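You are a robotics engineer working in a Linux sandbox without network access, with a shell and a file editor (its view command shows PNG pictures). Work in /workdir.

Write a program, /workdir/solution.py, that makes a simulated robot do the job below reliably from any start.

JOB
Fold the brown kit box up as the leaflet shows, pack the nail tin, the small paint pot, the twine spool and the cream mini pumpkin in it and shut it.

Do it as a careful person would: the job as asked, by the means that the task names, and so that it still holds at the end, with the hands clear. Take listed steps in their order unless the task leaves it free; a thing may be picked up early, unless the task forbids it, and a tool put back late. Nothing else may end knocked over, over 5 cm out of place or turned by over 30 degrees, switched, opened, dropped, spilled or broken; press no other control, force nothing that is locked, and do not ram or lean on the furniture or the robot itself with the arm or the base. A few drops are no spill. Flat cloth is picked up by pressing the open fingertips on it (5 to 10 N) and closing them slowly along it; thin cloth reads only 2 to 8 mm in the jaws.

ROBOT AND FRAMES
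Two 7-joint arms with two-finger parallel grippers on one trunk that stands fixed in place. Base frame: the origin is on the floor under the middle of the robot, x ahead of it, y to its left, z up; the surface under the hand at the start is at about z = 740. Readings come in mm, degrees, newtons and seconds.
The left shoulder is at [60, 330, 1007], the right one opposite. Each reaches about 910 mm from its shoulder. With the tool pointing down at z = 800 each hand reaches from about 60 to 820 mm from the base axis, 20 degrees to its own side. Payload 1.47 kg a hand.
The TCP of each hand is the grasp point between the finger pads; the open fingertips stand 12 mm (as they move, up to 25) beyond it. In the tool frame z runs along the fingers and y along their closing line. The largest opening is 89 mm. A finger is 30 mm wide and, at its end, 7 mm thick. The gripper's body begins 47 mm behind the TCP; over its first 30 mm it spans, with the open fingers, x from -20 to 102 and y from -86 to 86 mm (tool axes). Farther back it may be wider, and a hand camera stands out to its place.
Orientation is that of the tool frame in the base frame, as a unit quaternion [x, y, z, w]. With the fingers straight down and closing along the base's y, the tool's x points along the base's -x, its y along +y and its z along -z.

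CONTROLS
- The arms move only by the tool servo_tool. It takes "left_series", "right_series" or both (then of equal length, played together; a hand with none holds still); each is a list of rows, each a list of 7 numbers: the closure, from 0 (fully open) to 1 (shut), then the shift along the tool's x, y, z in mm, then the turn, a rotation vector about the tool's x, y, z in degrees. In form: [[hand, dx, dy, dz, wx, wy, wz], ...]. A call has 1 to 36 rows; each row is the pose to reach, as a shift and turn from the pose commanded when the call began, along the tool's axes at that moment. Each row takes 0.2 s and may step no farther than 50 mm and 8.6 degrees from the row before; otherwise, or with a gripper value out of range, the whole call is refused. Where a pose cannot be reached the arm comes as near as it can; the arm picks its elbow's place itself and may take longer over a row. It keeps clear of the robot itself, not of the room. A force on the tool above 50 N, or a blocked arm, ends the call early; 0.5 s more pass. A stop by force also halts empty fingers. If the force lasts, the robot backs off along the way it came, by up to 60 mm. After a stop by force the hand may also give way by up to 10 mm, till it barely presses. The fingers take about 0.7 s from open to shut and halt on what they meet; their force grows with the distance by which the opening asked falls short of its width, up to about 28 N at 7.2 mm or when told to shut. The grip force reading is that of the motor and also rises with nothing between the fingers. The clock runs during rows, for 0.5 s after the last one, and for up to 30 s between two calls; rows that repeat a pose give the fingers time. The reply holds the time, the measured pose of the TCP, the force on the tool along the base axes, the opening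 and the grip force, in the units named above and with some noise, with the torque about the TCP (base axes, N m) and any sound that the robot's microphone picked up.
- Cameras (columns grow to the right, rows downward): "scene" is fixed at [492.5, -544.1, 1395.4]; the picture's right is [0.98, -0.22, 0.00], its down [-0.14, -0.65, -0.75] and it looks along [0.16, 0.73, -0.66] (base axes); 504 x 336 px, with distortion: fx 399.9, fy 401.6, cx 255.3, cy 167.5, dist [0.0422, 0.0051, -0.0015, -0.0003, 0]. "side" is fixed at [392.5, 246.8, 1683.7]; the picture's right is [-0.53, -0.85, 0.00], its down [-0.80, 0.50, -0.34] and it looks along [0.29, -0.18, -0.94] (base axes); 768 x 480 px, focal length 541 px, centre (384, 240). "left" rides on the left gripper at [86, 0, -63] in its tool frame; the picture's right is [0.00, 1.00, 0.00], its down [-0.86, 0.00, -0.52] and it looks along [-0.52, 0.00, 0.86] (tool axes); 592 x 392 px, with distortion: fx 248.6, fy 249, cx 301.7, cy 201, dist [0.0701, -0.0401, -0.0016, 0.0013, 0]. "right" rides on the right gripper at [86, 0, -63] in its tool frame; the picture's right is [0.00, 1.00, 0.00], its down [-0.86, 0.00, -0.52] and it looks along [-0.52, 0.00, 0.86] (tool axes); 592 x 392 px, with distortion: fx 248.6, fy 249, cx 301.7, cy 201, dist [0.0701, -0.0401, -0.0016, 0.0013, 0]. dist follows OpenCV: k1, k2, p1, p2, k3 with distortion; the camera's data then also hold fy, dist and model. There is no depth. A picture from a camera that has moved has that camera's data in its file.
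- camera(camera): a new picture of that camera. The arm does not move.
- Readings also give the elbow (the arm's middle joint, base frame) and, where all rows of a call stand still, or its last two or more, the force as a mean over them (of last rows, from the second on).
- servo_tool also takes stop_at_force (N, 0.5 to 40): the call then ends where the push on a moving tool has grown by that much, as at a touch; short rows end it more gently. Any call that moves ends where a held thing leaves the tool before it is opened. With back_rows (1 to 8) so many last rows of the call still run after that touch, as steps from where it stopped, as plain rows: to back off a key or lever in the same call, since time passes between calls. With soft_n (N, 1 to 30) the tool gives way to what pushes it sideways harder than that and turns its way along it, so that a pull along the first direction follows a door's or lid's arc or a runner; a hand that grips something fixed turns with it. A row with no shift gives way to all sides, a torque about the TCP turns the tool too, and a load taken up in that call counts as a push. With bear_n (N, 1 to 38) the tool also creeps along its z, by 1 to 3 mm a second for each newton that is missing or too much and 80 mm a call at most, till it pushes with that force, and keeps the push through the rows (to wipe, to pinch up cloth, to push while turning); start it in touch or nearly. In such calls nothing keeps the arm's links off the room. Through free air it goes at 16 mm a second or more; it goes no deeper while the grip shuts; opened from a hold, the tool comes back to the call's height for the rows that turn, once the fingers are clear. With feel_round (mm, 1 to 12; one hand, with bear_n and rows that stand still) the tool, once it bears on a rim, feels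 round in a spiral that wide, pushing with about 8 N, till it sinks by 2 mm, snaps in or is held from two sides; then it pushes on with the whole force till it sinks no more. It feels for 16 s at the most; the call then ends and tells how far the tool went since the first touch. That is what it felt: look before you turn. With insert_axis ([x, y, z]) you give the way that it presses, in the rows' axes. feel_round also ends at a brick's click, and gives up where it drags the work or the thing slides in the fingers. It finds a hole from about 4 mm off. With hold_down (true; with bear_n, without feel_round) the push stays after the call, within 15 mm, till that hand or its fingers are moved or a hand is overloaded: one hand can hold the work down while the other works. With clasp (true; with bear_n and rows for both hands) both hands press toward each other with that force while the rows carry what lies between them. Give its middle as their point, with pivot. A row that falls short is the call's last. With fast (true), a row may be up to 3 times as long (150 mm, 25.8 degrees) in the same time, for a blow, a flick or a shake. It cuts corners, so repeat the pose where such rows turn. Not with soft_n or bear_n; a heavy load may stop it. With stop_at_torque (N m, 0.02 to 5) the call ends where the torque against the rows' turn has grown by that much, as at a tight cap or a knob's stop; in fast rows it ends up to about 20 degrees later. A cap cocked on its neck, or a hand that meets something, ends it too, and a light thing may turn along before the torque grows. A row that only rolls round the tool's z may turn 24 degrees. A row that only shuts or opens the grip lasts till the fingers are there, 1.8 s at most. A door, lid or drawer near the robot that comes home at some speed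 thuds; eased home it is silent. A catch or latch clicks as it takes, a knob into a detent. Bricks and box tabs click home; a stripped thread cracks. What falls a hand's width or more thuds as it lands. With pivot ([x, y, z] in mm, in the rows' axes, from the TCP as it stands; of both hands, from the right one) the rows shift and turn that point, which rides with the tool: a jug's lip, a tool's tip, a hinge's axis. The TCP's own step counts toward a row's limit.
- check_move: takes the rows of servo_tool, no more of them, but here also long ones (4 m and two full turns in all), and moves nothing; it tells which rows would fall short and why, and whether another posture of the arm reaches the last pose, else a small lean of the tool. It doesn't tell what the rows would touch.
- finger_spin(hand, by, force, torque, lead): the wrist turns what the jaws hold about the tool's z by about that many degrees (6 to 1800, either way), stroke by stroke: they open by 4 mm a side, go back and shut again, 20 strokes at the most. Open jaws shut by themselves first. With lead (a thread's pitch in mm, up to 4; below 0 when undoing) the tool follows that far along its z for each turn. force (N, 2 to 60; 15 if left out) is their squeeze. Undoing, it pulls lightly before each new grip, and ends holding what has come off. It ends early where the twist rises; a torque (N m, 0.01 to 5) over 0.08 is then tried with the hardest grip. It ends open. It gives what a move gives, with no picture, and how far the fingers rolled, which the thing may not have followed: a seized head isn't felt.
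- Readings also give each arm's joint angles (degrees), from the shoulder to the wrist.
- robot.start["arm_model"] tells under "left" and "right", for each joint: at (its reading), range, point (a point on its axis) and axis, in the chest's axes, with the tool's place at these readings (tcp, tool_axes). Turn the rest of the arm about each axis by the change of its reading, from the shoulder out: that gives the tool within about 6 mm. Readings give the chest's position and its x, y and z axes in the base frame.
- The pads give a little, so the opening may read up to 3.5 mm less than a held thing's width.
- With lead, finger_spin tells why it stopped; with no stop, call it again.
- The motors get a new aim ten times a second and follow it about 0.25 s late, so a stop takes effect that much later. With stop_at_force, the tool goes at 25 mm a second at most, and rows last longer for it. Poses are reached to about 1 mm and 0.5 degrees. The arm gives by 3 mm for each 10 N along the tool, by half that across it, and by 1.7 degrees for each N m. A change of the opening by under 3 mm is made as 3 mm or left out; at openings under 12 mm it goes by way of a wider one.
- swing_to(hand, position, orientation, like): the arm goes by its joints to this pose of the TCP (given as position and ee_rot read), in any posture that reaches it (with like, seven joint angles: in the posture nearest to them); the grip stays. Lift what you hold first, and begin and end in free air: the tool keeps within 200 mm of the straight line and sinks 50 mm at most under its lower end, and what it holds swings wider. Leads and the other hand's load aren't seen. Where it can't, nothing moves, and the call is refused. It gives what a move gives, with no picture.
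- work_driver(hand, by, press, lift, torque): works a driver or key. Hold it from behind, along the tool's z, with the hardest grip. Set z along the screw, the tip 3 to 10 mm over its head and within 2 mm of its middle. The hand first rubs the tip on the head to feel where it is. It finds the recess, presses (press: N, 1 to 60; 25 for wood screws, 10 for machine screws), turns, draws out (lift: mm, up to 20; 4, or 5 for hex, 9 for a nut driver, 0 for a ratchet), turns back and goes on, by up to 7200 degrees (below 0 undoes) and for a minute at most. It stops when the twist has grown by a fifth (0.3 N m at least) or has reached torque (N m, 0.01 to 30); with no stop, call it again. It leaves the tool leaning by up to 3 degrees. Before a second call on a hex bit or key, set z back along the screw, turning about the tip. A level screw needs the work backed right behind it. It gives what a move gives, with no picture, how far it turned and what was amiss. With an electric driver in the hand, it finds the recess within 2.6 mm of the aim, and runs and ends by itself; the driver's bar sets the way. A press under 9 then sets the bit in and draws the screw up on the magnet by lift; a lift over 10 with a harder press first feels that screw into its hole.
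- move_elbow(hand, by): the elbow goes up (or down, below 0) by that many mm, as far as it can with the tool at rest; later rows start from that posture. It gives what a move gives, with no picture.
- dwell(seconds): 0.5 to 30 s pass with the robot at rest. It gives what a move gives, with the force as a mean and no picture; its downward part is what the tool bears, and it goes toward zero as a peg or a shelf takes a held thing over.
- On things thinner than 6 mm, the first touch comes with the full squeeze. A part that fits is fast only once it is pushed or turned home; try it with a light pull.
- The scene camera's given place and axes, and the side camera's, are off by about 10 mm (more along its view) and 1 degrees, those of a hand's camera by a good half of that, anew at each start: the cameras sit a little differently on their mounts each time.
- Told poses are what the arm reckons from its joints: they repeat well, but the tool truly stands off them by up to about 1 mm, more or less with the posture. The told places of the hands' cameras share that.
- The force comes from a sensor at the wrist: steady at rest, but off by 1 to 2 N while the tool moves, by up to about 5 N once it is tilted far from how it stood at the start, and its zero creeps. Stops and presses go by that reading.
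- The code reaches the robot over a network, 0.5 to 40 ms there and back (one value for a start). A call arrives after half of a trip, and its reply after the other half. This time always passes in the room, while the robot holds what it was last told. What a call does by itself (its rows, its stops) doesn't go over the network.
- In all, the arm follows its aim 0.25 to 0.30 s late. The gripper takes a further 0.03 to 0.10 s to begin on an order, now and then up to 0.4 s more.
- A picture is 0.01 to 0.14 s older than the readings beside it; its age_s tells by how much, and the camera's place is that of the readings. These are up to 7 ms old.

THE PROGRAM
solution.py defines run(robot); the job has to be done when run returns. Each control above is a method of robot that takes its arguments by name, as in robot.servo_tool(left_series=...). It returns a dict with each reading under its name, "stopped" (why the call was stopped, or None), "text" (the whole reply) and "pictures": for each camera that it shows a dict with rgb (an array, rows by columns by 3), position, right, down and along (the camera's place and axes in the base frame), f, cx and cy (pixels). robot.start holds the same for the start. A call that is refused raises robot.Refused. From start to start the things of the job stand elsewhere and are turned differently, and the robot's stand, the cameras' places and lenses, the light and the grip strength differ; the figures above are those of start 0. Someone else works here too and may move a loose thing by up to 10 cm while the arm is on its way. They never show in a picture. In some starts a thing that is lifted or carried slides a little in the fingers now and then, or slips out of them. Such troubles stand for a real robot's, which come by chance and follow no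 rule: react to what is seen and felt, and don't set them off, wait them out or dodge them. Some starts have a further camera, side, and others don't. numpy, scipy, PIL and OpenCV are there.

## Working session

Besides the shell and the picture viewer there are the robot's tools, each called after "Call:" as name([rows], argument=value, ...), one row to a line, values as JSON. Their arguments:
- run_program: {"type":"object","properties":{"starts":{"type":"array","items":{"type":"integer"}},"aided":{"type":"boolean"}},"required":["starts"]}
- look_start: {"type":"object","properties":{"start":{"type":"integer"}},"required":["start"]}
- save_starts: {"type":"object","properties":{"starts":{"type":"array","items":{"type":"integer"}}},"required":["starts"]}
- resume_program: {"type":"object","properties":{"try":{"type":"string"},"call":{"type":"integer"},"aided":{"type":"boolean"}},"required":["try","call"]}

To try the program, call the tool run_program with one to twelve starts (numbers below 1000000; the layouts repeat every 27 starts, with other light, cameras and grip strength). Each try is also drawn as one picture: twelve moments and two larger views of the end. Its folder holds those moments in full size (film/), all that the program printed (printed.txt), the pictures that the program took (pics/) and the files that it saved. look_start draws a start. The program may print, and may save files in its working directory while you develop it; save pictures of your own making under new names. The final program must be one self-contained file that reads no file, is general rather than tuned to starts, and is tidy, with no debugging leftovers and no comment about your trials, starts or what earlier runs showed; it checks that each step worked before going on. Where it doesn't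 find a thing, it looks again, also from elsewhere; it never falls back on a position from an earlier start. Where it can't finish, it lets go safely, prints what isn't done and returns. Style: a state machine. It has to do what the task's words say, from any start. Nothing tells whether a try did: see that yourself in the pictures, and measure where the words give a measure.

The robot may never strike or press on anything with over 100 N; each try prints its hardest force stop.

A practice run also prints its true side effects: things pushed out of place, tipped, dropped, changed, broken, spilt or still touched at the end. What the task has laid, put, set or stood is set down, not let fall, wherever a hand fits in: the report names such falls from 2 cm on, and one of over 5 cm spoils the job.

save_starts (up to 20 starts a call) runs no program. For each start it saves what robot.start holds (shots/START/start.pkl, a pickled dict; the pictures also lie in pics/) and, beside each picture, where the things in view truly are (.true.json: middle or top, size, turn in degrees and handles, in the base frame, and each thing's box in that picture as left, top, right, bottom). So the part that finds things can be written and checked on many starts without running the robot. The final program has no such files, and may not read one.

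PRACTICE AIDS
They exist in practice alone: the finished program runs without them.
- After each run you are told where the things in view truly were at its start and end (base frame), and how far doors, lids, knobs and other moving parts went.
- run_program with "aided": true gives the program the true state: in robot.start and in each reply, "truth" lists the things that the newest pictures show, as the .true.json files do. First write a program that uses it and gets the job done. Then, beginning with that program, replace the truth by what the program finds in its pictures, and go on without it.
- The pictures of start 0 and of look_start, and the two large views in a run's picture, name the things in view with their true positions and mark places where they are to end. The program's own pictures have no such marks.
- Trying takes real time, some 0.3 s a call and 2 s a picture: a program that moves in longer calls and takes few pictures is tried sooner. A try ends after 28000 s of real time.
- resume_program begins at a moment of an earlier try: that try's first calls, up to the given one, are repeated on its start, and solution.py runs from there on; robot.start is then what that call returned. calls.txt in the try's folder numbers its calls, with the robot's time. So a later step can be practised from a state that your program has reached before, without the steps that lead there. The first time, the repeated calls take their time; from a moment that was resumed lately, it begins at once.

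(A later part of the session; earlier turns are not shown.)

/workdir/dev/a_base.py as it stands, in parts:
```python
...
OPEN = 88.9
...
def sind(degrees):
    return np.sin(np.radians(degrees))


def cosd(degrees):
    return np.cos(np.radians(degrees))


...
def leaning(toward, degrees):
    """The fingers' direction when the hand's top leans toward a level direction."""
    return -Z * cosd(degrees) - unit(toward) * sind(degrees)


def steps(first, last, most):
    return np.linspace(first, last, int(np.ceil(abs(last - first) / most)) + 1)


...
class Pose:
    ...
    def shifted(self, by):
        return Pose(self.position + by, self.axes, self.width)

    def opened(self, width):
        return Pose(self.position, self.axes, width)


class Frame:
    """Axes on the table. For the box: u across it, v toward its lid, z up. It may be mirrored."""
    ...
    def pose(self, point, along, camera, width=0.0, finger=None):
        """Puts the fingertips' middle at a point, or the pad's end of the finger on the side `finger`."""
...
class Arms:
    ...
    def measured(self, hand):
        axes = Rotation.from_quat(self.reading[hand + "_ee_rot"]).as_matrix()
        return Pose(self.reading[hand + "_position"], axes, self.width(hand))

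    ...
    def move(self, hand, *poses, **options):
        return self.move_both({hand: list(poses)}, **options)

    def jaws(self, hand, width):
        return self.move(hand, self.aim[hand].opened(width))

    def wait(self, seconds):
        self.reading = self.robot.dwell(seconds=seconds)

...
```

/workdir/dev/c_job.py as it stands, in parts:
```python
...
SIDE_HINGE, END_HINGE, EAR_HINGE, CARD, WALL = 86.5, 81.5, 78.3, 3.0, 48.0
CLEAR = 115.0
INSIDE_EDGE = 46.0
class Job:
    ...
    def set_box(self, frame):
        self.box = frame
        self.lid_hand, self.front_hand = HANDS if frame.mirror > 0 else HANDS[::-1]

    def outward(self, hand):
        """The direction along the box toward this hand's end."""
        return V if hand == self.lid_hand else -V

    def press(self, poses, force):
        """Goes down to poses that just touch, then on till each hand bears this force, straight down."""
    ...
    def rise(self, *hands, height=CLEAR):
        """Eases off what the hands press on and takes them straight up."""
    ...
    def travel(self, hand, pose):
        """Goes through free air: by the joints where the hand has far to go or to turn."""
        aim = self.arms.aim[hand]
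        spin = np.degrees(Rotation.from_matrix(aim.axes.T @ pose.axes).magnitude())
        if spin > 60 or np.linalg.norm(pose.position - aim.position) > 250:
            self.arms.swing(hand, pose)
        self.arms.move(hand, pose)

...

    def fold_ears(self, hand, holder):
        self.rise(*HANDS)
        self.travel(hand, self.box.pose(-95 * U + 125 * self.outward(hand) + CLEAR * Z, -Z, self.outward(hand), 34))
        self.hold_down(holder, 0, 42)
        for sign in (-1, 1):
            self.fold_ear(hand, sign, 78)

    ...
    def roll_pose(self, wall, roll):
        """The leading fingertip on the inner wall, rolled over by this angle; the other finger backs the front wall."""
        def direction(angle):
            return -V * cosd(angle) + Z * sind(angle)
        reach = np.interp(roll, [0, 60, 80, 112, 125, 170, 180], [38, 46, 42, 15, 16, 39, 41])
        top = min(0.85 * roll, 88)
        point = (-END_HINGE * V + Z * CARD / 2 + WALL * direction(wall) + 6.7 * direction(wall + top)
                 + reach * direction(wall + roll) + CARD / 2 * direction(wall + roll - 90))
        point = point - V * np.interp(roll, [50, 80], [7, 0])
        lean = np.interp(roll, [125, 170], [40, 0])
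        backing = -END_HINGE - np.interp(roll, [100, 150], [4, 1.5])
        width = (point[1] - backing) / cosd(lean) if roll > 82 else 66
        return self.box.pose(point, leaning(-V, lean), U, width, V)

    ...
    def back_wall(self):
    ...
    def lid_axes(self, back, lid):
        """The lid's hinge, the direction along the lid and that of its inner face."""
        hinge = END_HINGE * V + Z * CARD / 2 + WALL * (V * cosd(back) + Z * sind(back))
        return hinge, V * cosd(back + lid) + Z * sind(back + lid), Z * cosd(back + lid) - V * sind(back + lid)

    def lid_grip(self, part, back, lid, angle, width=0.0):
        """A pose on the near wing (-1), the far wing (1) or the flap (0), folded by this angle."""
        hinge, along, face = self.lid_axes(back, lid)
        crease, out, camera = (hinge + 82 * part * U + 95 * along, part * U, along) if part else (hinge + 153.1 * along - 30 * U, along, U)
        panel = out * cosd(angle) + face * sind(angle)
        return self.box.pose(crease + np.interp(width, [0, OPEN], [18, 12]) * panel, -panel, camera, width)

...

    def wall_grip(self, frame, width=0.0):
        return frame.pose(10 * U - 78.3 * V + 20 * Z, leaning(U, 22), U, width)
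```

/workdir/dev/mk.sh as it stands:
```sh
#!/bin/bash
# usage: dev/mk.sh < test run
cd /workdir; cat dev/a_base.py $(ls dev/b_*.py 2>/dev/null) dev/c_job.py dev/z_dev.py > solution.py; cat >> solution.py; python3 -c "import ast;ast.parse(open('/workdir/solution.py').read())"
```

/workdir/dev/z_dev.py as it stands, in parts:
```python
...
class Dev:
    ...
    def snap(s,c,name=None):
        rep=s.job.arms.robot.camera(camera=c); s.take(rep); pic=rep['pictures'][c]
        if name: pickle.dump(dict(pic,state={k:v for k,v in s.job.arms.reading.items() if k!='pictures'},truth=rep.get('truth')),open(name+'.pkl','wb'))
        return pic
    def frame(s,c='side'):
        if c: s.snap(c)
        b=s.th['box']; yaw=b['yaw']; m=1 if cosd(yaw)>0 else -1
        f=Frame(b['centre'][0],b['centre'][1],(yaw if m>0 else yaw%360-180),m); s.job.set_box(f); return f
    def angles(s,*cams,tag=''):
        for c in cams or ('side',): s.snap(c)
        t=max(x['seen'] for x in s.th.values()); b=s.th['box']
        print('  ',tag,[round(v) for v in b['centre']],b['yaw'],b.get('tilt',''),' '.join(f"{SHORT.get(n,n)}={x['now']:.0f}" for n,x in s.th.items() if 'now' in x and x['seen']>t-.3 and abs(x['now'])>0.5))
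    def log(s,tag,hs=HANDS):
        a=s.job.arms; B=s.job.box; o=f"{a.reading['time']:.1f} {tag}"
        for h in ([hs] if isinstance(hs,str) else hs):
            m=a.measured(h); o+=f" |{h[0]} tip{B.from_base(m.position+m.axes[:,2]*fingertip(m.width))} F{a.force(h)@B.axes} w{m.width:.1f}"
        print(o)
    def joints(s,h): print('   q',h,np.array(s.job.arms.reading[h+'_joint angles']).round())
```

```bash
cd /workdir; grep -n "def roll_pose" -A 26 runs/027_start15/solution.py; tail -30 runs/039_start15/solution.py; cat runs/039_start15/printed.txt; tail -25 runs/037_start15/solution.py
```

```text
385:    def roll_pose(self, wall, roll):
386-        """The leading fingertip on the inner wall, rolled over by this angle; the other finger backs the front wall."""
387-        def direction(angle):
388-            return -V * cosd(angle) + Z * sind(angle)
389-        reach = np.interp(roll, [0, 60, 90, 120, 180], [38, 46, 42, 37, 40])
390-        top = min(0.85 * roll, 88)
391-        point = (-END_HINGE * V + Z * CARD / 2 + WALL * direction(wall) + 6.7 * direction(wall + top)
392-                 + reach * direction(wall + roll) + CARD / 2 * direction(wall + roll - 90))
393-        point = point - V * np.interp(roll, [50, 80], [7, 0])
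394-        lean = np.interp(roll, [90, 120, 150, 170], [40, 27, 10, 0])
395-        backing = -END_HINGE - np.interp(roll, [100, 150], [4, 1.5])
396-        width = (point[1] - backing) / cosd(lean) if roll > 85 else 66
397-        return self.box.pose(point, leaning(-V, lean), U, width, V)
398-
399-    def roll_in(self):
400-        arms, hand = self.arms, self.front_hand
401-        arms.move(hand, self.roll_pose(45, 0).shifted(self.box.axes @ (-35 * V + 20 * Z)))
402-        arms.move(hand, *[self.roll_pose(wall, 0) for wall in steps(45, 90, 10)]); self.dev.log('wall',hand); self.dev.angles()
403-        for a0,a1 in ((0,50),(50,90),(90,125),(125,150),(150,180)):
404-            arms.move(hand, *[self.roll_pose(90, roll) for roll in steps(a0, a1, 7)]); self.dev.log(f'roll {a1}',hand); self.dev.angles(hand)
405-        arms.jaws(hand, 0); self.dev.log('shut',hand); self.dev.angles(hand,'side')
406-
407-# ---------------------------------------------------------------- dev harness
408-import pickle
409-np.set_printoptions(precision=1, suppress=True, linewidth=200)
410-SHORT={'left side':'sL','right side':'sR','left front ear':'feL','right front ear':'feR','left back ear':'beL','right back ear':'beR','front wall':'front','wall top':'top','inner wall':'inner','back wall':'back','lid':'lid','left lid wing':'wL','right lid wing':'wR','lid flap':'flap'}
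411-class Dev:
        t=rep.get('truth')
        if t:
            if isinstance(t,dict): t=t.get('things',t)
            for x in t: s.th[x['name'].replace('brown kit box','').strip() or 'box']=dict(x,seen=rep.get('time',s.job.arms.reading['time']))
    def snap(s,c,name=None):
        rep=s.job.arms.robot.camera(camera=c); s.take(rep); pic=rep['pictures'][c]
        if name: pickle.dump(dict(pic,state={k:v for k,v in s.job.arms.reading.items() if k!='pictures'},truth=rep.get('truth')),open(name+'.pkl','wb'))
        return pic
    def frame(s,c='side'):
        if c: s.snap(c)
        b=s.th['box']; yaw=b['yaw']; m=1 if cosd(yaw)>0 else -1
        f=Frame(b['centre'][0],b['centre'][1],(yaw if m>0 else yaw%360-180),m); s.job.set_box(f); return f
    def angles(s,*cams,tag=''):
        for c in cams or ('side',): s.snap(c)
        t=max(x['seen'] for x in s.th.values()); b=s.th['box']
        print('  ',tag,[round(v) for v in b['centre']],b['yaw'],b.get('tilt',''),' '.join(f"{SHORT.get(n,n)}={x['now']:.0f}" for n,x in s.th.items() if 'now' in x and x['seen']>t-.3 and abs(x['now'])>0.5))
    def log(s,tag,hs=HANDS):
        a=s.job.arms; B=s.job.box; o=f"{a.reading['time']:.1f} {tag}"
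        for h in ([hs] if isinstance(hs,str) else hs):
            m=a.measured(h); o+=f" |{h[0]} tip{B.from_base(m.position+m.axes[:,2]*fingertip(m.width))} F{a.force(h)@B.axes} w{m.width:.1f}"
        print(o)
    def joints(s,h): print('   q',h,np.array(s.job.arms.reading[h+'_joint angles']).round())
def run(robot):
    j=Job(robot); d=Dev(j); d.frame(); a=j.arms
    h=j.front_hand; l=j.lid_hand
    a.move(l,a.aim[l].shifted(j.box.axes@(60*Z+120*V)))
    a.move(h,j.wall_grip(j.box,30)); a.move(h,j.wall_grip(j.box)); d.log('grip'); d.angles()
    for sign in (-1,1): j.fold_ear(l,sign,89,148,77); d.angles()
    j.back_wall()
    d.snap('scene'); d.angles(l,h)
252.2 grip |l tip[  6.1 -77.2  16.8] F[-0.5 -0.1  0. ] w9.6 |r tip[-48.9  44.  131.9] F[ 1.2 -0.6 -0.2] w0.0
    [446, 62, 742] 180.0 0 inner=97 front=90 top=84 feL=90 sR=89 sL=90 beR=76 beL=77
261.7 ear |r tip[-66.2  44.4  25.7] F[-0.3  0.6 -0.2] w3.2
    [447, 62, 742] 180.0 0 inner=97 front=90 top=84 feL=90 sR=89 sL=90 beR=148 beL=77
    [447, 62, 742] 180.0 0 inner=97 front=90 top=84 feL=90 sR=89 sL=90 beR=81 beL=77
272.6 ear |r tip[65.7 44.5 25.9] F[-0.4  3.4  1.2] w2.9
    [447, 63, 742] -180.0 0 inner=97 front=90 top=84 feL=90 sR=89 sL=89 beR=81 beL=149
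    [447, 62, 742] 180.0 0 inner=97 front=90 top=84 feL=90 sR=89 sL=90 beR=81 beL=81
282.6 below |r tip[-98.  271.9 -23. ] F[ 0.6 -0.5 -0.8] w0.0
284.4 up |r tip[-98.  242.2  75.7] F[ 0.2 -0.2 -0.9] w0.0
    [447, 62, 743] 180.0 1 inner=97 front=90 top=84 feL=90 sR=89 sL=90 beL=81 lid=14
286.5 up |r tip[-98.1 145.  152.1] F[ 0.8 -0.7 -0.9] w0.0
    [446, 62, 743] 180.0 1 inner=97 front=90 top=84 feL=90 sR=89 sL=89 beR=81 lid=60
288.5 up |r tip[-98.5  52.9 159. ] F[-0.6 -1.3  0.1] w0.0
    [447, 62, 742] 180.0 0 inner=97 front=90 top=84 feL=90 sR=89 sL=89 beR=81 lid=80
    [447, 62, 742] 180.0 0 inner=97 front=90 top=84 feL=90 sR=89 sL=89 beL=81 lid=26
    [447, 62, 742] 180.0 0 inner=97 front=90 top=84 feL=90 sR=89 sL=89 beL=81 lid=26 feR=90
        t=max(x['seen'] for x in s.th.values()); b=s.th['box']
        print('  ',tag,[round(v) for v in b['centre']],b['yaw'],b.get('tilt',''),' '.join(f"{SHORT.get(n,n)}={x['now']:.0f}" for n,x in s.th.items() if 'now' in x and x['seen']>t-.3 and abs(x['now'])>0.5))
    def log(s,tag,hs=HANDS):
        a=s.job.arms; B=s.job.box; o=f"{a.reading['time']:.1f} {tag}"
        for h in ([hs] if isinstance(hs,str) else hs):
            m=a.measured(h); o+=f" |{h[0]} tip{B.from_base(m.position+m.axes[:,2]*fingertip(m.width))} F{a.force(h)@B.axes} w{m.width:.1f}"
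        print(o)
    def joints(s,h): print('   q',h,np.array(s.job.arms.reading[h+'_joint angles']).round())
def run(robot):
    j=Job(robot); d=Dev(j); d.frame(); a=j.arms
    j.set_box(Frame(443,62,0.0,-1))
    h=j.front_hand; l=j.lid_hand
    a.aim[h]=a.measured(h).opened(0)
    a.move(l,a.aim[l].shifted(10*Z)); a.aim[l]=a.measured(l)
    a.move(l,a.aim[l].shifted(70*Z))
    p=j.box.pose(-46*U-78*V+59*Z,leaning(-U,46),V,0)
    a.move(l,p.shifted(j.box.axes@(-20*U+60*V+30*Z)),p.shifted(15*Z),p.shifted(4*Z)); d.log('above'); d.angles('scene',l); d.joints(l)
    ax=(-Z@a.aim[l].axes).tolist()
    for f in (12,25):
        a.move(l,*[a.aim[l]]*5,bear_n=f,insert_axis=ax,hold_down=True); d.log(f'bear {f}'); d.angles('side'); print([x for x in a.reading['text'].split('\n') if 'sound' in x or 'click' in x])
    a.jaws(h,13); d.log('13'); d.angles(); print([x for x in a.reading['text'].split('\n') if 'sound' in x or 'click' in x])
    a.jaws(h,0); d.log('shut'); d.angles()
    a.jaws(h,30); d.log('30'); d.angles()
    a.aim[l]=a.measured(l).opened(0)
    a.move(l,a.aim[l].shifted(30*Z)); d.log('up'); d.angles('side',l)
```

View /workdir/start0/pics/000_side.png

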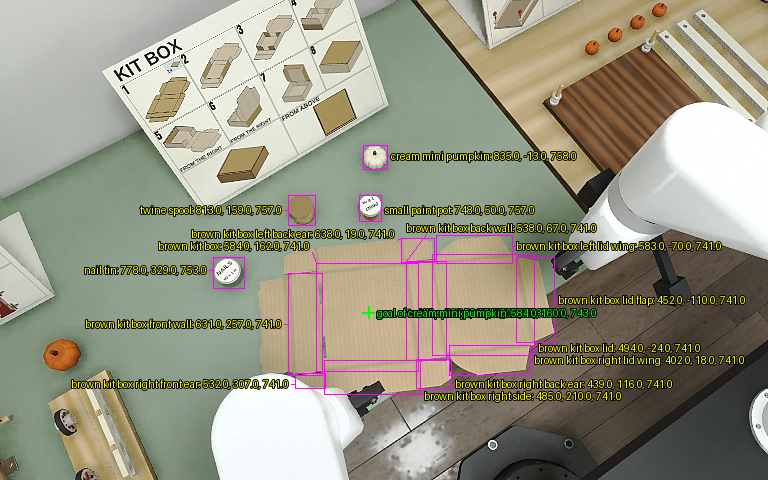

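```bash
cd /workdir; python3 - <<'EOF'
import re
s=open('dev/c_job.py').read()
s=s.replace('''    def fold_ears(self, hand, holder):''','''    def push_ear(self, hand, sign, side_angle, fold=160, first_angle=0):
        """Sweeps an ear round its crease with the back of the shut fingers."""
        arms, out = self.arms, self.outward(hand)

        def behind(angle, gap=0.0):
            up = sign * U * cosd(side_angle) + Z * sind(side_angle)
            inward = Z * cosd(side_angle) - sign * U * sind(side_angle)
            along, face = out * cosd(angle) + inward * sind(angle), out * sind(angle) - inward * cosd(angle)
            point = sign * SIDE_HINGE * U + EAR_HINGE * out + 24 * up + 30 * along + (9 + gap) * face
            return self.box.pose(point, -Z, -sign * along, 0)

        first = behind(first_angle, 14)
        self.travel(hand, first.shifted(55 * Z))
        arms.move(hand, first, *[behind(angle) for angle in steps(first_angle, fold, 7)]); self.dev.log('ear',hand); self.dev.angles()
        arms.wait(2)
        arms.move(hand, behind(fold - 25), behind(fold - 50).shifted(25 * Z), behind(fold - 60).shifted(55 * Z))

    def fold_ears(self, hand, holder):''')
a=s.index('        reach = np.interp(roll, [0, 60, 80, 112'); b=s.index('        return self.box.pose(point, leaning(-V, lean), U, width, V)')
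s=s[:a]+'''        reach = np.interp(roll, [0, 60, 90, 120, 180], [38, 46, 42, 37, 40])
        top = min(0.85 * roll, 88)
        point = (-END_HINGE * V + Z * CARD / 2 + WALL * direction(wall) + 6.7 * direction(wall + top)
                 + reach * direction(wall + roll) + CARD / 2 * direction(wall + roll - 90))
        point = point - V * np.interp(roll, [50, 80], [7, 0])
        lean = np.interp(roll, [90, 120, 150, 170], [40, 27, 10, 0])
        backing = -END_HINGE - np.interp(roll, [100, 150], [4, 1.5])
        width = (point[1] - backing) / cosd(lean) if roll > 85 else 66
'''+s[b:]
open('dev/c_job.py','w').write(s)
EOF
dev/mk.sh <<'EOF'
def run(robot):
    j=Job(robot); d=Dev(j); d.frame(); a=j.arms
    h=j.front_hand; l=j.lid_hand
    a.aim[h]=a.measured(h).opened(0)
    for sign in (-1,1): j.push_ear(l,sign,89,160,77); d.angles()
    j.back_wall()
    d.snap('scene'); d.angles(l,h)
EOF
```

```text
(no output)
```

Call:
resume_program(try="039_start15", call=177, aided=true)

```text
start 15: the program ran to its end; ended at 291 s after 29 calls; force stops 0; side effects: kit box front is still touched; kit box inner is still touched; picture: runs/040_start15/film.png
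truly, at the start (base frame, mm): brown kit box middle [544.0, 51.0, 741.0], turned 169.0 degrees; nail tin middle [733.0, 9.0, 753.0], turned -32.0 degrees; brown kit box inside top [544.0, 50.0, 743.0], turned 169.0 degrees; small paint pot middle [772.0, 210.0, 757.0], turned -19.0 degrees; twine spool middle [787.0, 92.0, 757.0], turned 103.0 degrees; cream mini pumpkin middle [818.0, -106.0, 758.0], turned 15.0 degrees; brown kit box right front ear middle [455.0, 177.0, 741.0], turned to -0.0 degrees (shut 90.0, open 0.0); brown kit box right lid wing middle [407.0, -136.0, 741.0], turned to 0.0 degrees (shut 90.0, open 0.0); brown kit box inner wall middle [574.0, 209.0, 741.0], turned to 0.0 degrees (shut 90.0, open 0.0); brown kit box lid middle [506.0, -151.0, 741.0], turned to 0.0 degrees (shut 90.0, open 0.0); brown kit box wall top middle [569.0, 182.0, 741.0], turned to -0.0 degrees (shut 90.0, open 0.0); brown kit box front wall middle [564.0, 155.0, 741.0], turned to -0.0 degrees (shut 90.0, open 0.0); brown kit box right back ear middle [416.0, -32.0, 741.0], turned to 0.0 degrees (shut 90.0, open 0.0); brown kit box back wall middle [525.0, -53.0, 741.0], turned to -0.0 degrees (shut 90.0, open 0.0); brown kit box lid flap middle [488.0, -246.0, 741.0], turned to 0.0 degrees (shut 90.0, open 0.0); brown kit box right side middle [435.0, 72.0, 741.0], turned to 0.0 degrees (shut 90.0, open 0.0)
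truly, at the end (base frame, mm): brown kit box middle [446.0, 62.0, 742.0], turned 180.0 degrees; nail tin middle [733.0, 9.0, 753.0], turned -32.0 degrees; brown kit box inside top [446.0, 61.0, 743.0], turned 180.0 degrees; small paint pot middle [772.0, 210.0, 757.0], turned -19.0 degrees; twine spool middle [787.0, 92.0, 757.0], turned 103.0 degrees; cream mini pumpkin middle [818.0, -106.0, 758.0], turned 15.0 degrees; brown kit box wall top middle [447.0, 141.0, 790.0], turned to 83.6 degrees (shut 90.0, open 0.0); brown kit box inner wall middle [447.0, 137.0, 767.0], turned to 96.9 degrees (shut 90.0, open 0.0); brown kit box front wall middle [447.0, 144.0, 766.0], turned to 89.6 degrees (shut 90.0, open 0.0); brown kit box left front ear middle [504.0, 140.0, 766.0], turned to 89.6 degrees (shut 90.0, open 0.0); brown kit box right front ear middle [389.0, 141.0, 766.0], turned to 89.6 degrees (shut 90.0, open 0.0); brown kit box left side middle [533.0, 62.0, 766.0], turned to 89.5 degrees (shut 90.0, open 0.0); brown kit box lid flap middle [445.0, -205.0, 860.0], turned to 0.0 degrees (shut 90.0, open 0.0); brown kit box right side middle [359.0, 63.0, 766.0], turned to 88.9 degrees (shut 90.0, open 0.0); brown kit box right lid wing middle [345.0, -126.0, 810.0], turned to 0.2 degrees (shut 90.0, open 0.0); brown kit box left back ear middle [506.0, -12.0, 766.0], turned to 98.2 degrees (shut 90.0, open 0.0)
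truly, parts that move: brown kit box right front ear turns from 90 (shut) to 0 (open) degrees: -0 at the start, -0 to 89.6 on the way, 89.6 at the end; brown kit box right lid wing turns from 90 (shut) to 0 (open) degrees: 0 at the start, 0 to 0.2 on the way, 0.2 at the end; brown kit box inner wall turns from 90 (shut) to 0 (open) degrees: 0 at the start, 0 to 96.9 on the way, 96.9 at the end; brown kit box lid turns from 90 (shut) to 0 (open) degrees: 0 at the start, -0.3 to 13.9 on the way, -0.3 at the end; brown kit box wall top turns from 90 (shut) to 0 (open) degrees: -0 at the start, -0 to 83.7 on the way, 83.6 at the end; brown kit box front wall turns from 90 (shut) to 0 (open) degrees: -0 at the start, -0 to 90.4 on the way, 89.6 at the end; brown kit box right back ear turns from 90 (shut) to 0 (open) degrees: 0 at the start, 0 to 167.9 on the way, 94.3 at the end; brown kit box back wall turns from 90 (shut) to 0 (open) degrees: -0 at the start, -0 to 0.1 on the way, 0 at the end
259.7 ear |r tip[-67.8  53.   25.1] F[ 1.3 -0.1 -0.4] w0.0
    [445, 62, 742] 179.0 0 top=84 inner=97 front=90 feL=90 sL=90 sR=89 beR=167 beL=77
    [446, 62, 742] 180.0 0 top=84 inner=97 front=90 feL=90 sL=90 sR=89 beR=94 beL=77
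271.1 ear |r tip[67.9 53.3 24.3] F[-1.5 -0.2 -0.2] w0.0
    [447, 62, 742] -180.0 0 top=84 inner=97 front=90 feL=90 sL=90 sR=89 beR=94 beL=172
    [447, 62, 742] 180.0 0 top=84 inner=97 front=90 feL=90 sL=90 sR=89 beR=94 beL=98
280.8 below |r tip[-98.4 271.3 -22.6] F[ 0.9 -1.7 -0.4] w0.0
282.6 up |r tip[-98.2 241.5  75.5] F[ 0.5 -0.2 -0.7] w0.0
    [446, 62, 743] 180.0 1 top=84 inner=97 front=90 feL=90 sL=90 sR=89 beL=98 lid=13
284.8 up |r tip[-97.5 144.1 152.6] F[ 1.1 -0.7 -0.7] w0.0
    [446, 62, 743] 179.0 1 top=84 inner=97 front=90 feL=90 sL=90 sR=89 beL=98 lid=12
286.8 up |r tip[-97.2  53.6 159.6] F[ 1.4 -0.6  0. ] w0.0
    [446, 63, 742] 180.0 1 top=84 inner=97 front=90 feL=90 sL=90 sR=89 beR=94 lid=14
    [446, 62, 742] 180.0 0 top=84 inner=97 front=90 feL=90 sL=90 sR=89 beL=98
    [446, 62, 742] 180.0 0 top=84 inner=97 front=90 feL=90 sL=90 sR=89 beL=98 feR=90
```

```bash
cd /workdir; python3 dev/v.py scene,right,left 1.3 2; cat dev/v.py; tail -12 runs/040_start15/calls.txt
```

```text
/workdir/runs/040_start15 ['246_scene.png', '247_right.png', '248_left.png']
import cv2,glob,sys,numpy as np
# v.py pattern scale [ncols]: newest run's pictures matching pattern
run=sorted(glob.glob('/workdir/runs/*'))[-1] if len(sys.argv)<5 else glob.glob('/workdir/runs/'+sys.argv[4]+'*')[0]
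fs=sorted(sum([glob.glob(f'{run}/pics/*{p}.png') for p in sys.argv[1].split(',')],[])); k=float(sys.argv[2]); n=int(sys.argv[3]) if len(sys.argv)>3 else 2
ims=[cv2.resize(cv2.imread(f),(int(592*k),int(392*k)),interpolation=cv2.INTER_CUBIC) for f in fs]
for im,f in zip(ims,fs): cv2.putText(im,f.split('/')[-1],(5,18),0,.6,(0,0,255),2)
ims+=[ims[0]*0]*(-len(ims)%n)
cv2.imwrite('/workdir/pics/a.png',np.vstack([np.hstack(ims[i:i+n]) for i in range(0,len(ims),n)])); print(run,[f.split('/')[-1] for f in fs])
195 282.6 s servo_tool
196 282.6 s camera
197 284.8 s servo_tool
198 284.8 s camera
199 286.8 s servo_tool
200 286.8 s camera
201 289.5 s servo_tool
202 290.5 s servo_tool
203 290.5 s camera
204 290.5 s camera
205 290.5 s camera
206 290.6 s camera
```

View /workdir/pics/a.png

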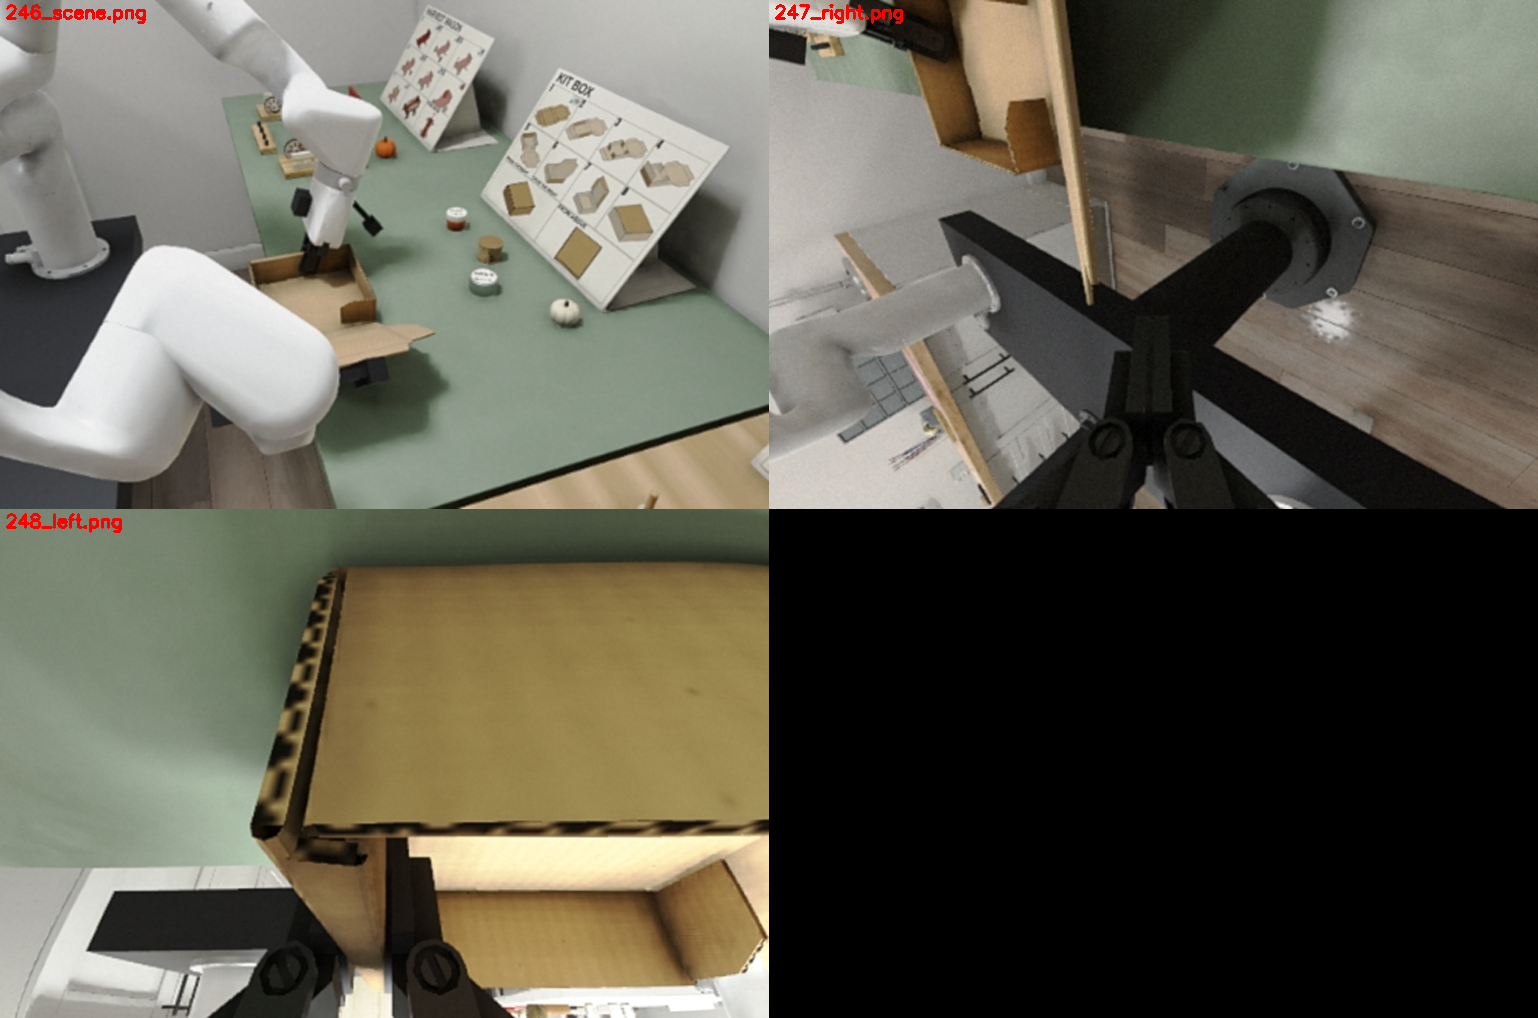

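```bash
cd /workdir; python3 - <<'EOF'
s=open('dev/c_job.py').read()
a=s.index('    def lid_grip(self'); b=s.index('    def wall_grip(self')
s=s[:a]+'''    def behind(self, hinge, out, length, angle, lean, camera, bite=13.0):
        """The pose in which the shut fingers bear a panel from behind: on its edge at first, later on its face."""
        along, face = out * cosd(angle) + Z * sind(angle), out * sind(angle) - Z * cosd(angle)
        edge = hinge + length * along + CARD / 2 * face
        axis, back = leaning(out, lean), Z * sind(lean) - out * cosd(lean)
        if angle < 90 - lean:
            point = edge + bite * axis - FINGER * back
        else:
            point = edge - bite * along + FINGER * abs(back @ face) * face
        return self.box.pose(point, axis, camera)

    def start_far_wing(self, back):
        arms, hand = self.arms, self.lid_hand

        def on_wing(back, angle, width):
            hinge, along, face = self.lid_axes(back, 0)
            panel = U * cosd(angle) + face * sind(angle)
            return self.box.pose(hinge + 82 * U + 108 * along + 19 * panel, -panel * sind(35) - along * cosd(35), panel, width)

        astride = on_wing(back, 20, OPEN)
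        self.travel(hand, astride.shifted(-60 * astride.axes[:, 2] + 30 * Z)); self.dev.joints(hand)
        arms.move(hand, astride.shifted(-50 * astride.axes[:, 2]), astride); self.dev.log('astride', hand)
        arms.move(hand, *[on_wing(back, 20, width) for width in steps(OPEN, 0, 20)]); self.dev.log('shut', hand); self.dev.angles()
        arms.move(hand, *[on_wing(back + part * (1 - back), 20 + 75 * part, 0) for part in steps(0, 1, 0.1)]); self.dev.log('rolled'); self.dev.angles(); self.dev.joints(hand)
        arms.wait(2)
        arms.move(hand, *[on_wing(1 + 10 * part, 95 - 35 * part, 0) for part in steps(0, 1, 0.25)])
        arms.jaws(hand, 50)
        arms.move(hand, arms.aim[hand].shifted(-60 * arms.aim[hand].axes[:, 2] + 20 * Z)); self.dev.angles()

    def crease(self, name, pose_at, first, dip):
        arms, hand = self.arms, self.lid_hand
        below = pose_at(first).shifted(-dip * Z)
        above = below.shifted(-70 * below.axes[:, 2])
        self.travel(hand, above.shifted(50 * Z))
        arms.move(hand, above, below); self.dev.log('below', hand)
        for a0, a1 in ((first, 90), (90, 150), (150, 178)):
            arms.move(hand, *[pose_at(angle) for angle in steps(a0, a1, 9)]); self.dev.log(name); self.dev.angles()
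        arms.wait(4)
        arms.move(hand, *[pose_at(angle) for angle in steps(178, 90, 15)])
        self.rise(hand, height=90); self.dev.angles()

    def crease_lid_parts(self):
        arms, holder = self.arms, self.front_hand
        pose = self.box.pose(165 * V + 6.5 * Z, leaning(-V, 30), U)
        arms.jaws(holder, 30)
        self.rise(holder)
        self.travel(holder, pose.shifted(CLEAR * Z))
        self.press({holder: pose}, 25); self.dev.log('lid held'); self.dev.angles()
        for sign, first, dip in ((1, 30, 0), (-1, 0, 10)):
            self.crease('wing', lambda angle: self.behind(82 * sign * U + 225 * V + 1.5 * Z, sign * U, 40, angle, 30, V), first, dip)
        self.crease('flap', lambda angle: self.behind(np.interp(angle, [30, 70], [-69, -10]) * U + 282.8 * V + 1.5 * Z, V, 40, angle, 30, U), 0, 10)
        self.rise(holder); self.dev.angles()

'''+s[b:]
s=s.replace("CLEAR = 115.0","CLEAR, FINGER = 115.0, 8.0")
open('dev/c_job.py','w').write(s)
EOF
dev/mk.sh <<'EOF'
def run(robot):
    j=Job(robot); d=Dev(j); d.frame(); a=j.arms
    h=j.front_hand; l=j.lid_hand
    a.aim[h]=a.measured(h).opened(0)
    a.move(l,a.aim[l].shifted(j.box.axes@(30*V+120*Z)))
    j.start_far_wing(33)
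    d.snap('scene'); d.frame()
    j.crease_lid_parts()
    d.snap('scene'); d.angles(l,h)
EOF
```

```text
(no output)
```

Call:
resume_program(try="040_start15", call=202, aided=true)

```text
start 15: the program crashed; ended at 343 s after 39 calls; force stops 0; side effects: kit box lid is still touched; picture: runs/041_start15/film.png
truly, at the start (base frame, mm): brown kit box middle [544.0, 51.0, 741.0], turned 169.0 degrees; nail tin middle [733.0, 9.0, 753.0], turned -32.0 degrees; brown kit box inside top [544.0, 50.0, 743.0], turned 169.0 degrees; small paint pot middle [772.0, 210.0, 757.0], turned -19.0 degrees; twine spool middle [787.0, 92.0, 757.0], turned 103.0 degrees; cream mini pumpkin middle [818.0, -106.0, 758.0], turned 15.0 degrees; brown kit box right front ear middle [455.0, 177.0, 741.0], turned to -0.0 degrees (shut 90.0, open 0.0); brown kit box right lid wing middle [407.0, -136.0, 741.0], turned to 0.0 degrees (shut 90.0, open 0.0); brown kit box inner wall middle [574.0, 209.0, 741.0], turned to 0.0 degrees (shut 90.0, open 0.0); brown kit box lid middle [506.0, -151.0, 741.0], turned to 0.0 degrees (shut 90.0, open 0.0); brown kit box wall top middle [569.0, 182.0, 741.0], turned to -0.0 degrees (shut 90.0, open 0.0); brown kit box front wall middle [564.0, 155.0, 741.0], turned to -0.0 degrees (shut 90.0, open 0.0); brown kit box right back ear middle [416.0, -32.0, 741.0], turned to 0.0 degrees (shut 90.0, open 0.0); brown kit box back wall middle [525.0, -53.0, 741.0], turned to -0.0 degrees (shut 90.0, open 0.0); brown kit box lid flap middle [488.0, -246.0, 741.0], turned to 0.0 degrees (shut 90.0, open 0.0); brown kit box right side middle [435.0, 72.0, 741.0], turned to 0.0 degrees (shut 90.0, open 0.0)
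truly, at the end (base frame, mm): brown kit box middle [447.0, 61.0, 754.0], turned 180.0 degrees; nail tin middle [733.0, 9.0, 753.0], turned -32.0 degrees; brown kit box inside top [447.0, 59.0, 756.0], turned 180.0 degrees; small paint pot middle [772.0, 210.0, 757.0], turned -19.0 degrees; twine spool middle [787.0, 92.0, 757.0], turned 103.0 degrees; cream mini pumpkin middle [818.0, -106.0, 758.0], turned 15.0 degrees; brown kit box back wall middle [447.0, -43.0, 741.0], turned to 9.1 degrees (shut 90.0, open 0.0); brown kit box lid middle [446.0, -144.0, 741.0], turned to 0.0 degrees (shut 90.0, open 0.0); brown kit box right back ear middle [387.0, -18.0, 766.0], turned to 94.2 degrees (shut 90.0, open 0.0); brown kit box left lid wing middle [527.0, -147.0, 760.0], turned to 94.6 degrees (shut 90.0, open 0.0); brown kit box left back ear middle [507.0, -16.0, 767.0], turned to 98.0 degrees (shut 90.0, open 0.0); brown kit box right lid wing middle [346.0, -147.0, 742.0], turned to 0.2 degrees (shut 90.0, open 0.0); brown kit box lid flap middle [446.0, -240.0, 742.0], turned to 0.0 degrees (shut 90.0, open 0.0); brown kit box right side middle [360.0, 58.0, 778.0], turned to 88.9 degrees (shut 90.0, open 0.0); brown kit box left side middle [534.0, 57.0, 778.0], turned to 89.4 degrees (shut 90.0, open 0.0); brown kit box inner wall middle [448.0, 131.0, 791.0], turned to 97.1 degrees (shut 90.0, open 0.0)
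truly, parts that move: brown kit box right front ear turns from 90 (shut) to 0 (open) degrees: -0 at the start, -0 to -0 on the way, -0 at the end; brown kit box right lid wing turns from 90 (shut) to 0 (open) degrees: 0 at the start, 0 to 0.2 on the way, 0.2 at the end; brown kit box inner wall turns from 90 (shut) to 0 (open) degrees: 0 at the start, 0 to 97.1 on the way, 97.1 at the end; brown kit box lid turns from 90 (shut) to 0 (open) degrees: 0 at the start, -2.2 to 13.9 on the way, 0 at the end; brown kit box wall top turns from 90 (shut) to 0 (open) degrees: -0 at the start, -0 to 83.7 on the way, 82 at the end; brown kit box front wall turns from 90 (shut) to 0 (open) degrees: -0 at the start, -0 to 90.4 on the way, 89.5 at the end; brown kit box right back ear turns from 90 (shut) to 0 (open) degrees: 0 at the start, 0 to 167.9 on the way, 94.2 at the end; brown kit box back wall turns from 90 (shut) to 0 (open) degrees: -0 at the start, -0 to 32.5 on the way, 9.1 at the end
L=90 sR=89 beL=98 wL=52 beR=94
321.4 lid held |l tip[  0.8 165.    3.9] F[-2.  -1.5 26. ] w0.0 |r tip[107.7 275.8 107.8] F[ 0.3 -1.6 -0.6] w49.9
    [447, 61, 754] 180.0 9 inner=97 sL=90 sR=89 beL=98 wL=52 beR=94 back=9
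329.3 below |r tip[118.8 224.9   4.7] F[-1.3  0.9 -0.3] w0.0
331.4 wing |l tip[  0.8 165.2   3.9] F[-1.9 -1.3 26. ] w0.0 |r tip[ 92.9 224.3  29.3] F[ 1.5  1.1 -0.4] w0.0
    [447, 61, 754] 180.0 9 inner=97 sL=90 sR=89 beL=98 wL=79 beR=94 back=9
333.6 wing |l tip[  0.8 165.2   3.9] F[-1.8 -1.3 26.2] w0.0 |r tip[ 61.4 224.4  18.7] F[0.1 0.4 4.2] w0.0
    [447, 61, 754] 180.0 9 inner=97 sL=90 sR=89 beL=98 wL=141 beR=94 back=9
335.2 wing |l tip[  0.8 165.2   3.9] F[-1.8 -1.4 26. ] w0.0 |r tip[ 56.9 224.5  10.7] F[-1.7  0.8  5.9] w0.0
    [447, 61, 754] 180.0 9 inner=97 sL=90 sR=89 beL=98 wL=162 beR=94 back=9
    [447, 61, 754] 180.0 9 inner=97 sL=89 sR=89 beL=98 wL=95 beR=94 back=9
Traceback (most recent call last):
  File "solution.py", line 559, in run
    j.crease_lid_parts()
    ~~~~~~~~~~~~~~~~~~^^
  File "solution.py", line 506, in crease_lid_parts
    self.crease('wing', lambda angle: self.behind(82 * sign * U + 225 * V + 1.5 * Z, sign * U, 40, angle, 30, V), first, dip)
    ~~~~~~~~~~~^^^^^^^^^^^^^^^^^^^^^^^^^^^^^^^^^^^^^^^^^^^^^^^^^^^^^^^^^^^^^^^^^^^^^^^^^^^^^^^^^^^^^^^^^^^^^^^^^^^^^^^^^^^^^^
  File "solution.py", line 490, in crease
    self.travel(hand, above.shifted(50 * Z))
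    ~~~~~~~~~~~^^^^^^^^^^^^^^^^^^^^^^^^^^^^^
  File "solution.py", line 262, in travel
    self.arms.swing(hand, pose)
    ~~~~~~~~~~~~~~~^^^^^^^^^^^^
  File "solution.py", line 173, in swing
    self.reading = self.robot.swing_to(hand=hand, position=pose.position.tolist(), orientation=orientation.tolist(),
                   ~~~~~~~~~~~~~~~~~~~^^^^^^^^^^^^^^^^^^^^^^^^^^^^^^^^^^^^^^^^^^^^^^^^^^^^^^^^^^^^^^^^^^^^^^^^^^^^^^
Refused: it found no way there; nothing moved
```

```bash
cd /workdir; head -12 runs/041_start15/printed.txt; tail -8 runs/041_start15/calls.txt; python3 - <<'EOF'
s=open('dev/c_job.py').read()
s=s.replace("if spin > 60 or np","if spin > 100 or np")
s=s.replace('''        above = below.shifted(-70 * below.axes[:, 2])
        self.travel(hand, above.shifted(50 * Z))
        arms.move(hand, above, below); self.dev.log('below', hand)
        for a0, a1 in ((first, 90), (90, 150), (150, 178)):
            arms.move(hand, *[pose_at(angle) for angle in steps(a0, a1, 9)]); self.dev.log(name); self.dev.angles()
''','''        above = below.shifted(-40 * below.axes[:, 2])
        self.travel(hand, above.shifted(65 * Z)); self.dev.joints(hand)
        arms.move(hand, above, below); self.dev.log('below', hand)
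        for a0, a1 in ((first, 150), (150, 190)):
            arms.move(hand, *[pose_at(angle) for angle in steps(a0, a1, 9)]); self.dev.log(name, hand); self.dev.angles()
''')
s=s.replace('''        for sign, first, dip in ((1, 30, 0), (-1, 0, 10)):
''','''
    def crease_rest(self):
        holder = self.front_hand
        for sign, first, dip in ((-1, 0, 10),):
''')
open('dev/c_job.py','w').write(s)
EOF
dev/mk.sh <<'EOF'
def run(robot):
    j=Job(robot); d=Dev(j); d.frame(); a=j.arms
    j.set_box(Frame(446,62,0.0,-1))
    h=j.front_hand; l=j.lid_hand
    j.crease_rest()
    d.snap('scene'); d.angles(l,h)
EOF
```

```text
   q right [-23.  53.  38.  68.  13.  98. -28.]
296.6 astride |r tip[ 99.6 209.4  92. ] F[-0.1 -0.7 -0.4] w88.9
299.7 shut |r tip[ 98.9 209.   91.2] F[ 0.  -1.  -0.5] w3.2
    [447, 62, 742] 180.0 0 top=84 inner=97 front=90 feL=90 sL=90 sR=89 beL=98 lid=-1 wL=19
304.5 rolled |l tip[  7.7 -79.3  17.1] F[-0.3  0.9  0. ] w9.6 |r tip[ 79.7 236.6  23.7] F[ 1.3 -3.6 -0.5] w3.2
    [447, 62, 742] 180.0 0 top=84 inner=97 front=90 feL=90 sL=90 sR=89 beL=98 lid=-2 wL=95
   q right [ -64.   55.   62.  130.   15.   28. -118.]
    [447, 62, 742] 180.0 0 top=84 inner=97 front=90 feL=90 sL=90 sR=89 beL=98 wL=52 beR=94
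321.4 lid held |l tip[  0.8 165.    3.9] F[-2.  -1.5 26. ] w0.0 |r tip[107.7 275.8 107.8] F[ 0.3 -1.6 -0.6] w49.9
    [447, 61, 754] 180.0 9 inner=97 sL=90 sR=89 beL=98 wL=52 beR=94 back=9
329.3 below |r tip[118.8 224.9   4.7] F[-1.3  0.9 -0.3] w0.0
331.4 wing |l tip[  0.8 165.2   3.9] F[-1.9 -1.3 26. ] w0.0 |r tip[ 92.9 224.3  29.3] F[ 1.5  1.1 -0.4] w0.0
233 333.6 s servo_tool
234 333.6 s camera
235 335.2 s servo_tool
236 335.2 s camera
237 339.8 s dwell
238 341.7 s servo_tool
239 343.1 s servo_tool
240 343.1 s camera
```

Call:
resume_program(try="041_start15", call=239, aided=true)

```text
start 15: the program ran to its end; ended at 376 s after 27 calls; force stops 0; side effects: none; picture: runs/042_start15/film.png
truly, at the start (base frame, mm): brown kit box middle [544.0, 51.0, 741.0], turned 169.0 degrees; nail tin middle [733.0, 9.0, 753.0], turned -32.0 degrees; brown kit box inside top [544.0, 50.0, 743.0], turned 169.0 degrees; small paint pot middle [772.0, 210.0, 757.0], turned -19.0 degrees; twine spool middle [787.0, 92.0, 757.0], turned 103.0 degrees; cream mini pumpkin middle [818.0, -106.0, 758.0], turned 15.0 degrees; brown kit box right front ear middle [455.0, 177.0, 741.0], turned to -0.0 degrees (shut 90.0, open 0.0); brown kit box right lid wing middle [407.0, -136.0, 741.0], turned to 0.0 degrees (shut 90.0, open 0.0); brown kit box inner wall middle [574.0, 209.0, 741.0], turned to 0.0 degrees (shut 90.0, open 0.0); brown kit box lid middle [506.0, -151.0, 741.0], turned to 0.0 degrees (shut 90.0, open 0.0); brown kit box wall top middle [569.0, 182.0, 741.0], turned to -0.0 degrees (shut 90.0, open 0.0); brown kit box front wall middle [564.0, 155.0, 741.0], turned to -0.0 degrees (shut 90.0, open 0.0); brown kit box right back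 ear middle [416.0, -32.0, 741.0], turned to 0.0 degrees (shut 90.0, open 0.0); brown kit box back wall middle [525.0, -53.0, 741.0], turned to -0.0 degrees (shut 90.0, open 0.0); brown kit box lid flap middle [488.0, -246.0, 741.0], turned to 0.0 degrees (shut 90.0, open 0.0); brown kit box right side middle [435.0, 72.0, 741.0], turned to 0.0 degrees (shut 90.0, open 0.0)
truly, at the end (base frame, mm): brown kit box middle [447.0, 63.0, 741.0], turned 180.0 degrees; nail tin middle [733.0, 9.0, 753.0], turned -32.0 degrees; brown kit box inside top [447.0, 62.0, 743.0], turned 180.0 degrees; small paint pot middle [772.0, 210.0, 757.0], turned -19.0 degrees; twine spool middle [787.0, 92.0, 757.0], turned 103.0 degrees; cream mini pumpkin middle [818.0, -106.0, 758.0], turned 15.0 degrees; brown kit box lid flap middle [445.0, -209.0, 796.0], turned to 100.4 degrees (shut 90.0, open 0.0); brown kit box lid middle [445.0, -141.0, 764.0], turned to -0.3 degrees (shut 90.0, open 0.0); brown kit box back wall middle [446.0, -42.0, 746.0], turned to 10.5 degrees (shut 90.0, open 0.0); brown kit box left lid wing middle [526.0, -141.0, 782.0], turned to 94.6 degrees (shut 90.0, open 0.0); brown kit box right back ear middle [386.0, -12.0, 766.0], turned to 94.1 degrees (shut 90.0, open 0.0); brown kit box left back ear middle [506.0, -11.0, 766.0], turned to 98.0 degrees (shut 90.0, open 0.0); brown kit box right lid wing middle [345.0, -143.0, 764.0], turned to 0.2 degrees (shut 90.0, open 0.0); brown kit box right side middle [360.0, 64.0, 766.0], turned to 88.9 degrees (shut 90.0, open 0.0); brown kit box left side middle [533.0, 63.0, 766.0], turned to 89.4 degrees (shut 90.0, open 0.0); brown kit box wall top middle [447.0, 142.0, 790.0], turned to 82.0 degrees (shut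 90.0, open 0.0)
truly, parts that move: brown kit box right front ear turns from 90 (shut) to 0 (open) degrees: -0 at the start, -0 to -0 on the way, -0 at the end; brown kit box right lid wing turns from 90 (shut) to 0 (open) degrees: 0 at the start, 0 to 0.2 on the way, 0.2 at the end; brown kit box inner wall turns from 90 (shut) to 0 (open) degrees: 0 at the start, 0 to 97.1 on the way, 97.1 at the end; brown kit box lid turns from 90 (shut) to 0 (open) degrees: 0 at the start, -2.2 to 0 on the way, -0.3 at the end; brown kit box wall top turns from 90 (shut) to 0 (open) degrees: -0 at the start, -0 to 83.6 on the way, 82 at the end; brown kit box front wall turns from 90 (shut) to 0 (open) degrees: -0 at the start, -0 to 89.7 on the way, 89.5 at the end; brown kit box right back ear turns from 90 (shut) to 0 (open) degrees: 0 at the start, 0 to 94.3 on the way, 94.1 at the end; brown kit box back wall turns from 90 (shut) to 0 (open) degrees: -0 at the start, -0 to 32.5 on the way, 10.5 at the end
   q right [ 26. -38.  21. 181. -31.  16. 164.]
347.4 !! out of reach right hand out of reach, approached as far as the arm can: row 1 (row 1: the arm would meet the robot's body; short by 22.0 mm and 0.0 degrees) |r tip[-142.5  225.6   63.5] F[0.9 0.  0. ] w0.0
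347.4 below |r tip[-142.5  225.6   63.5] F[0.9 0.  0. ] w0.0
348.2 !! out of reach right hand out of reach, approached as far as the arm can: row 1 (row 1: the arm would meet the robot's body; short by 41.0 mm and 0.0 degrees) |r tip[-142.4  225.3   63.8] F[ 1.  -0.3  0.2] w0.0
348.2 wing |r tip[-142.4  225.3   63.8] F[ 1.  -0.3  0.2] w0.0
    [447, 61, 754] 180.0 9 back=9 beR=94 wL=95 beL=98 sR=89 sL=89 inner=97
349.8 !! out of reach right hand out of reach, approached as far as the arm can: row 1 (row 1: the arm would meet the robot's body; short by 9.0 mm and 0.0 degrees) |r tip[-123.6  225.7   51.8] F[ 0.9 -0.3  0. ] w0.0
349.8 wing |r tip[-123.6  225.7   51.8] F[ 0.9 -0.3  0. ] w0.0
    [447, 61, 754] 180.0 9 back=9 beR=94 wL=95 beL=98 sR=89 sL=89 inner=97
355.1 !! out of reach right hand out of reach, approached as far as the arm can: row 1 (row 1: the arm would meet the robot's body; short by 41.0 mm and 0.0 degrees) |r tip[-123.3  224.9   52. ] F[ 0.8 -0.4  0. ] w0.0
    [447, 61, 754] 180.0 9 back=9 beR=94 wL=95 beL=98 sR=89 sL=89 inner=97
   q right [ 67. -64. -86. 154. -45.  52.  24.]
360.6 below |r tip[-70.  323.5 -25.4] F[ 0.6 -1.3 -0.1] w0.0
364.7 flap |r tip[ -9.9 260.5  17.8] F[0.4 0.1 2.5] w0.0
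    [447, 61, 754] 180.0 9 back=9 beR=94 wL=95 beL=98 flap=145 sR=89 sL=89 inner=97
366.5 flap |r tip[ -9.6 255.5   7. ] F[-1.1  1.9  7.9] w0.0
    [447, 61, 754] 180.0 9 back=9 beR=94 wL=95 beL=98 flap=172 sR=89 sL=89 inner=97
    [447, 61, 754] 180.0 9 back=9 beR=94 wL=95 beL=98 flap=100 sR=89 sL=89 inner=97
    [447, 63, 741] 180.0 0 back=10 beR=94 wL=95 beL=98 flap=100 sR=89 sL=89 top=82
    [447, 63, 741] 180.0 0 back=10 beR=94 wL=95 beL=98 flap=100 sR=89 sL=89 inner=97 top=82
```

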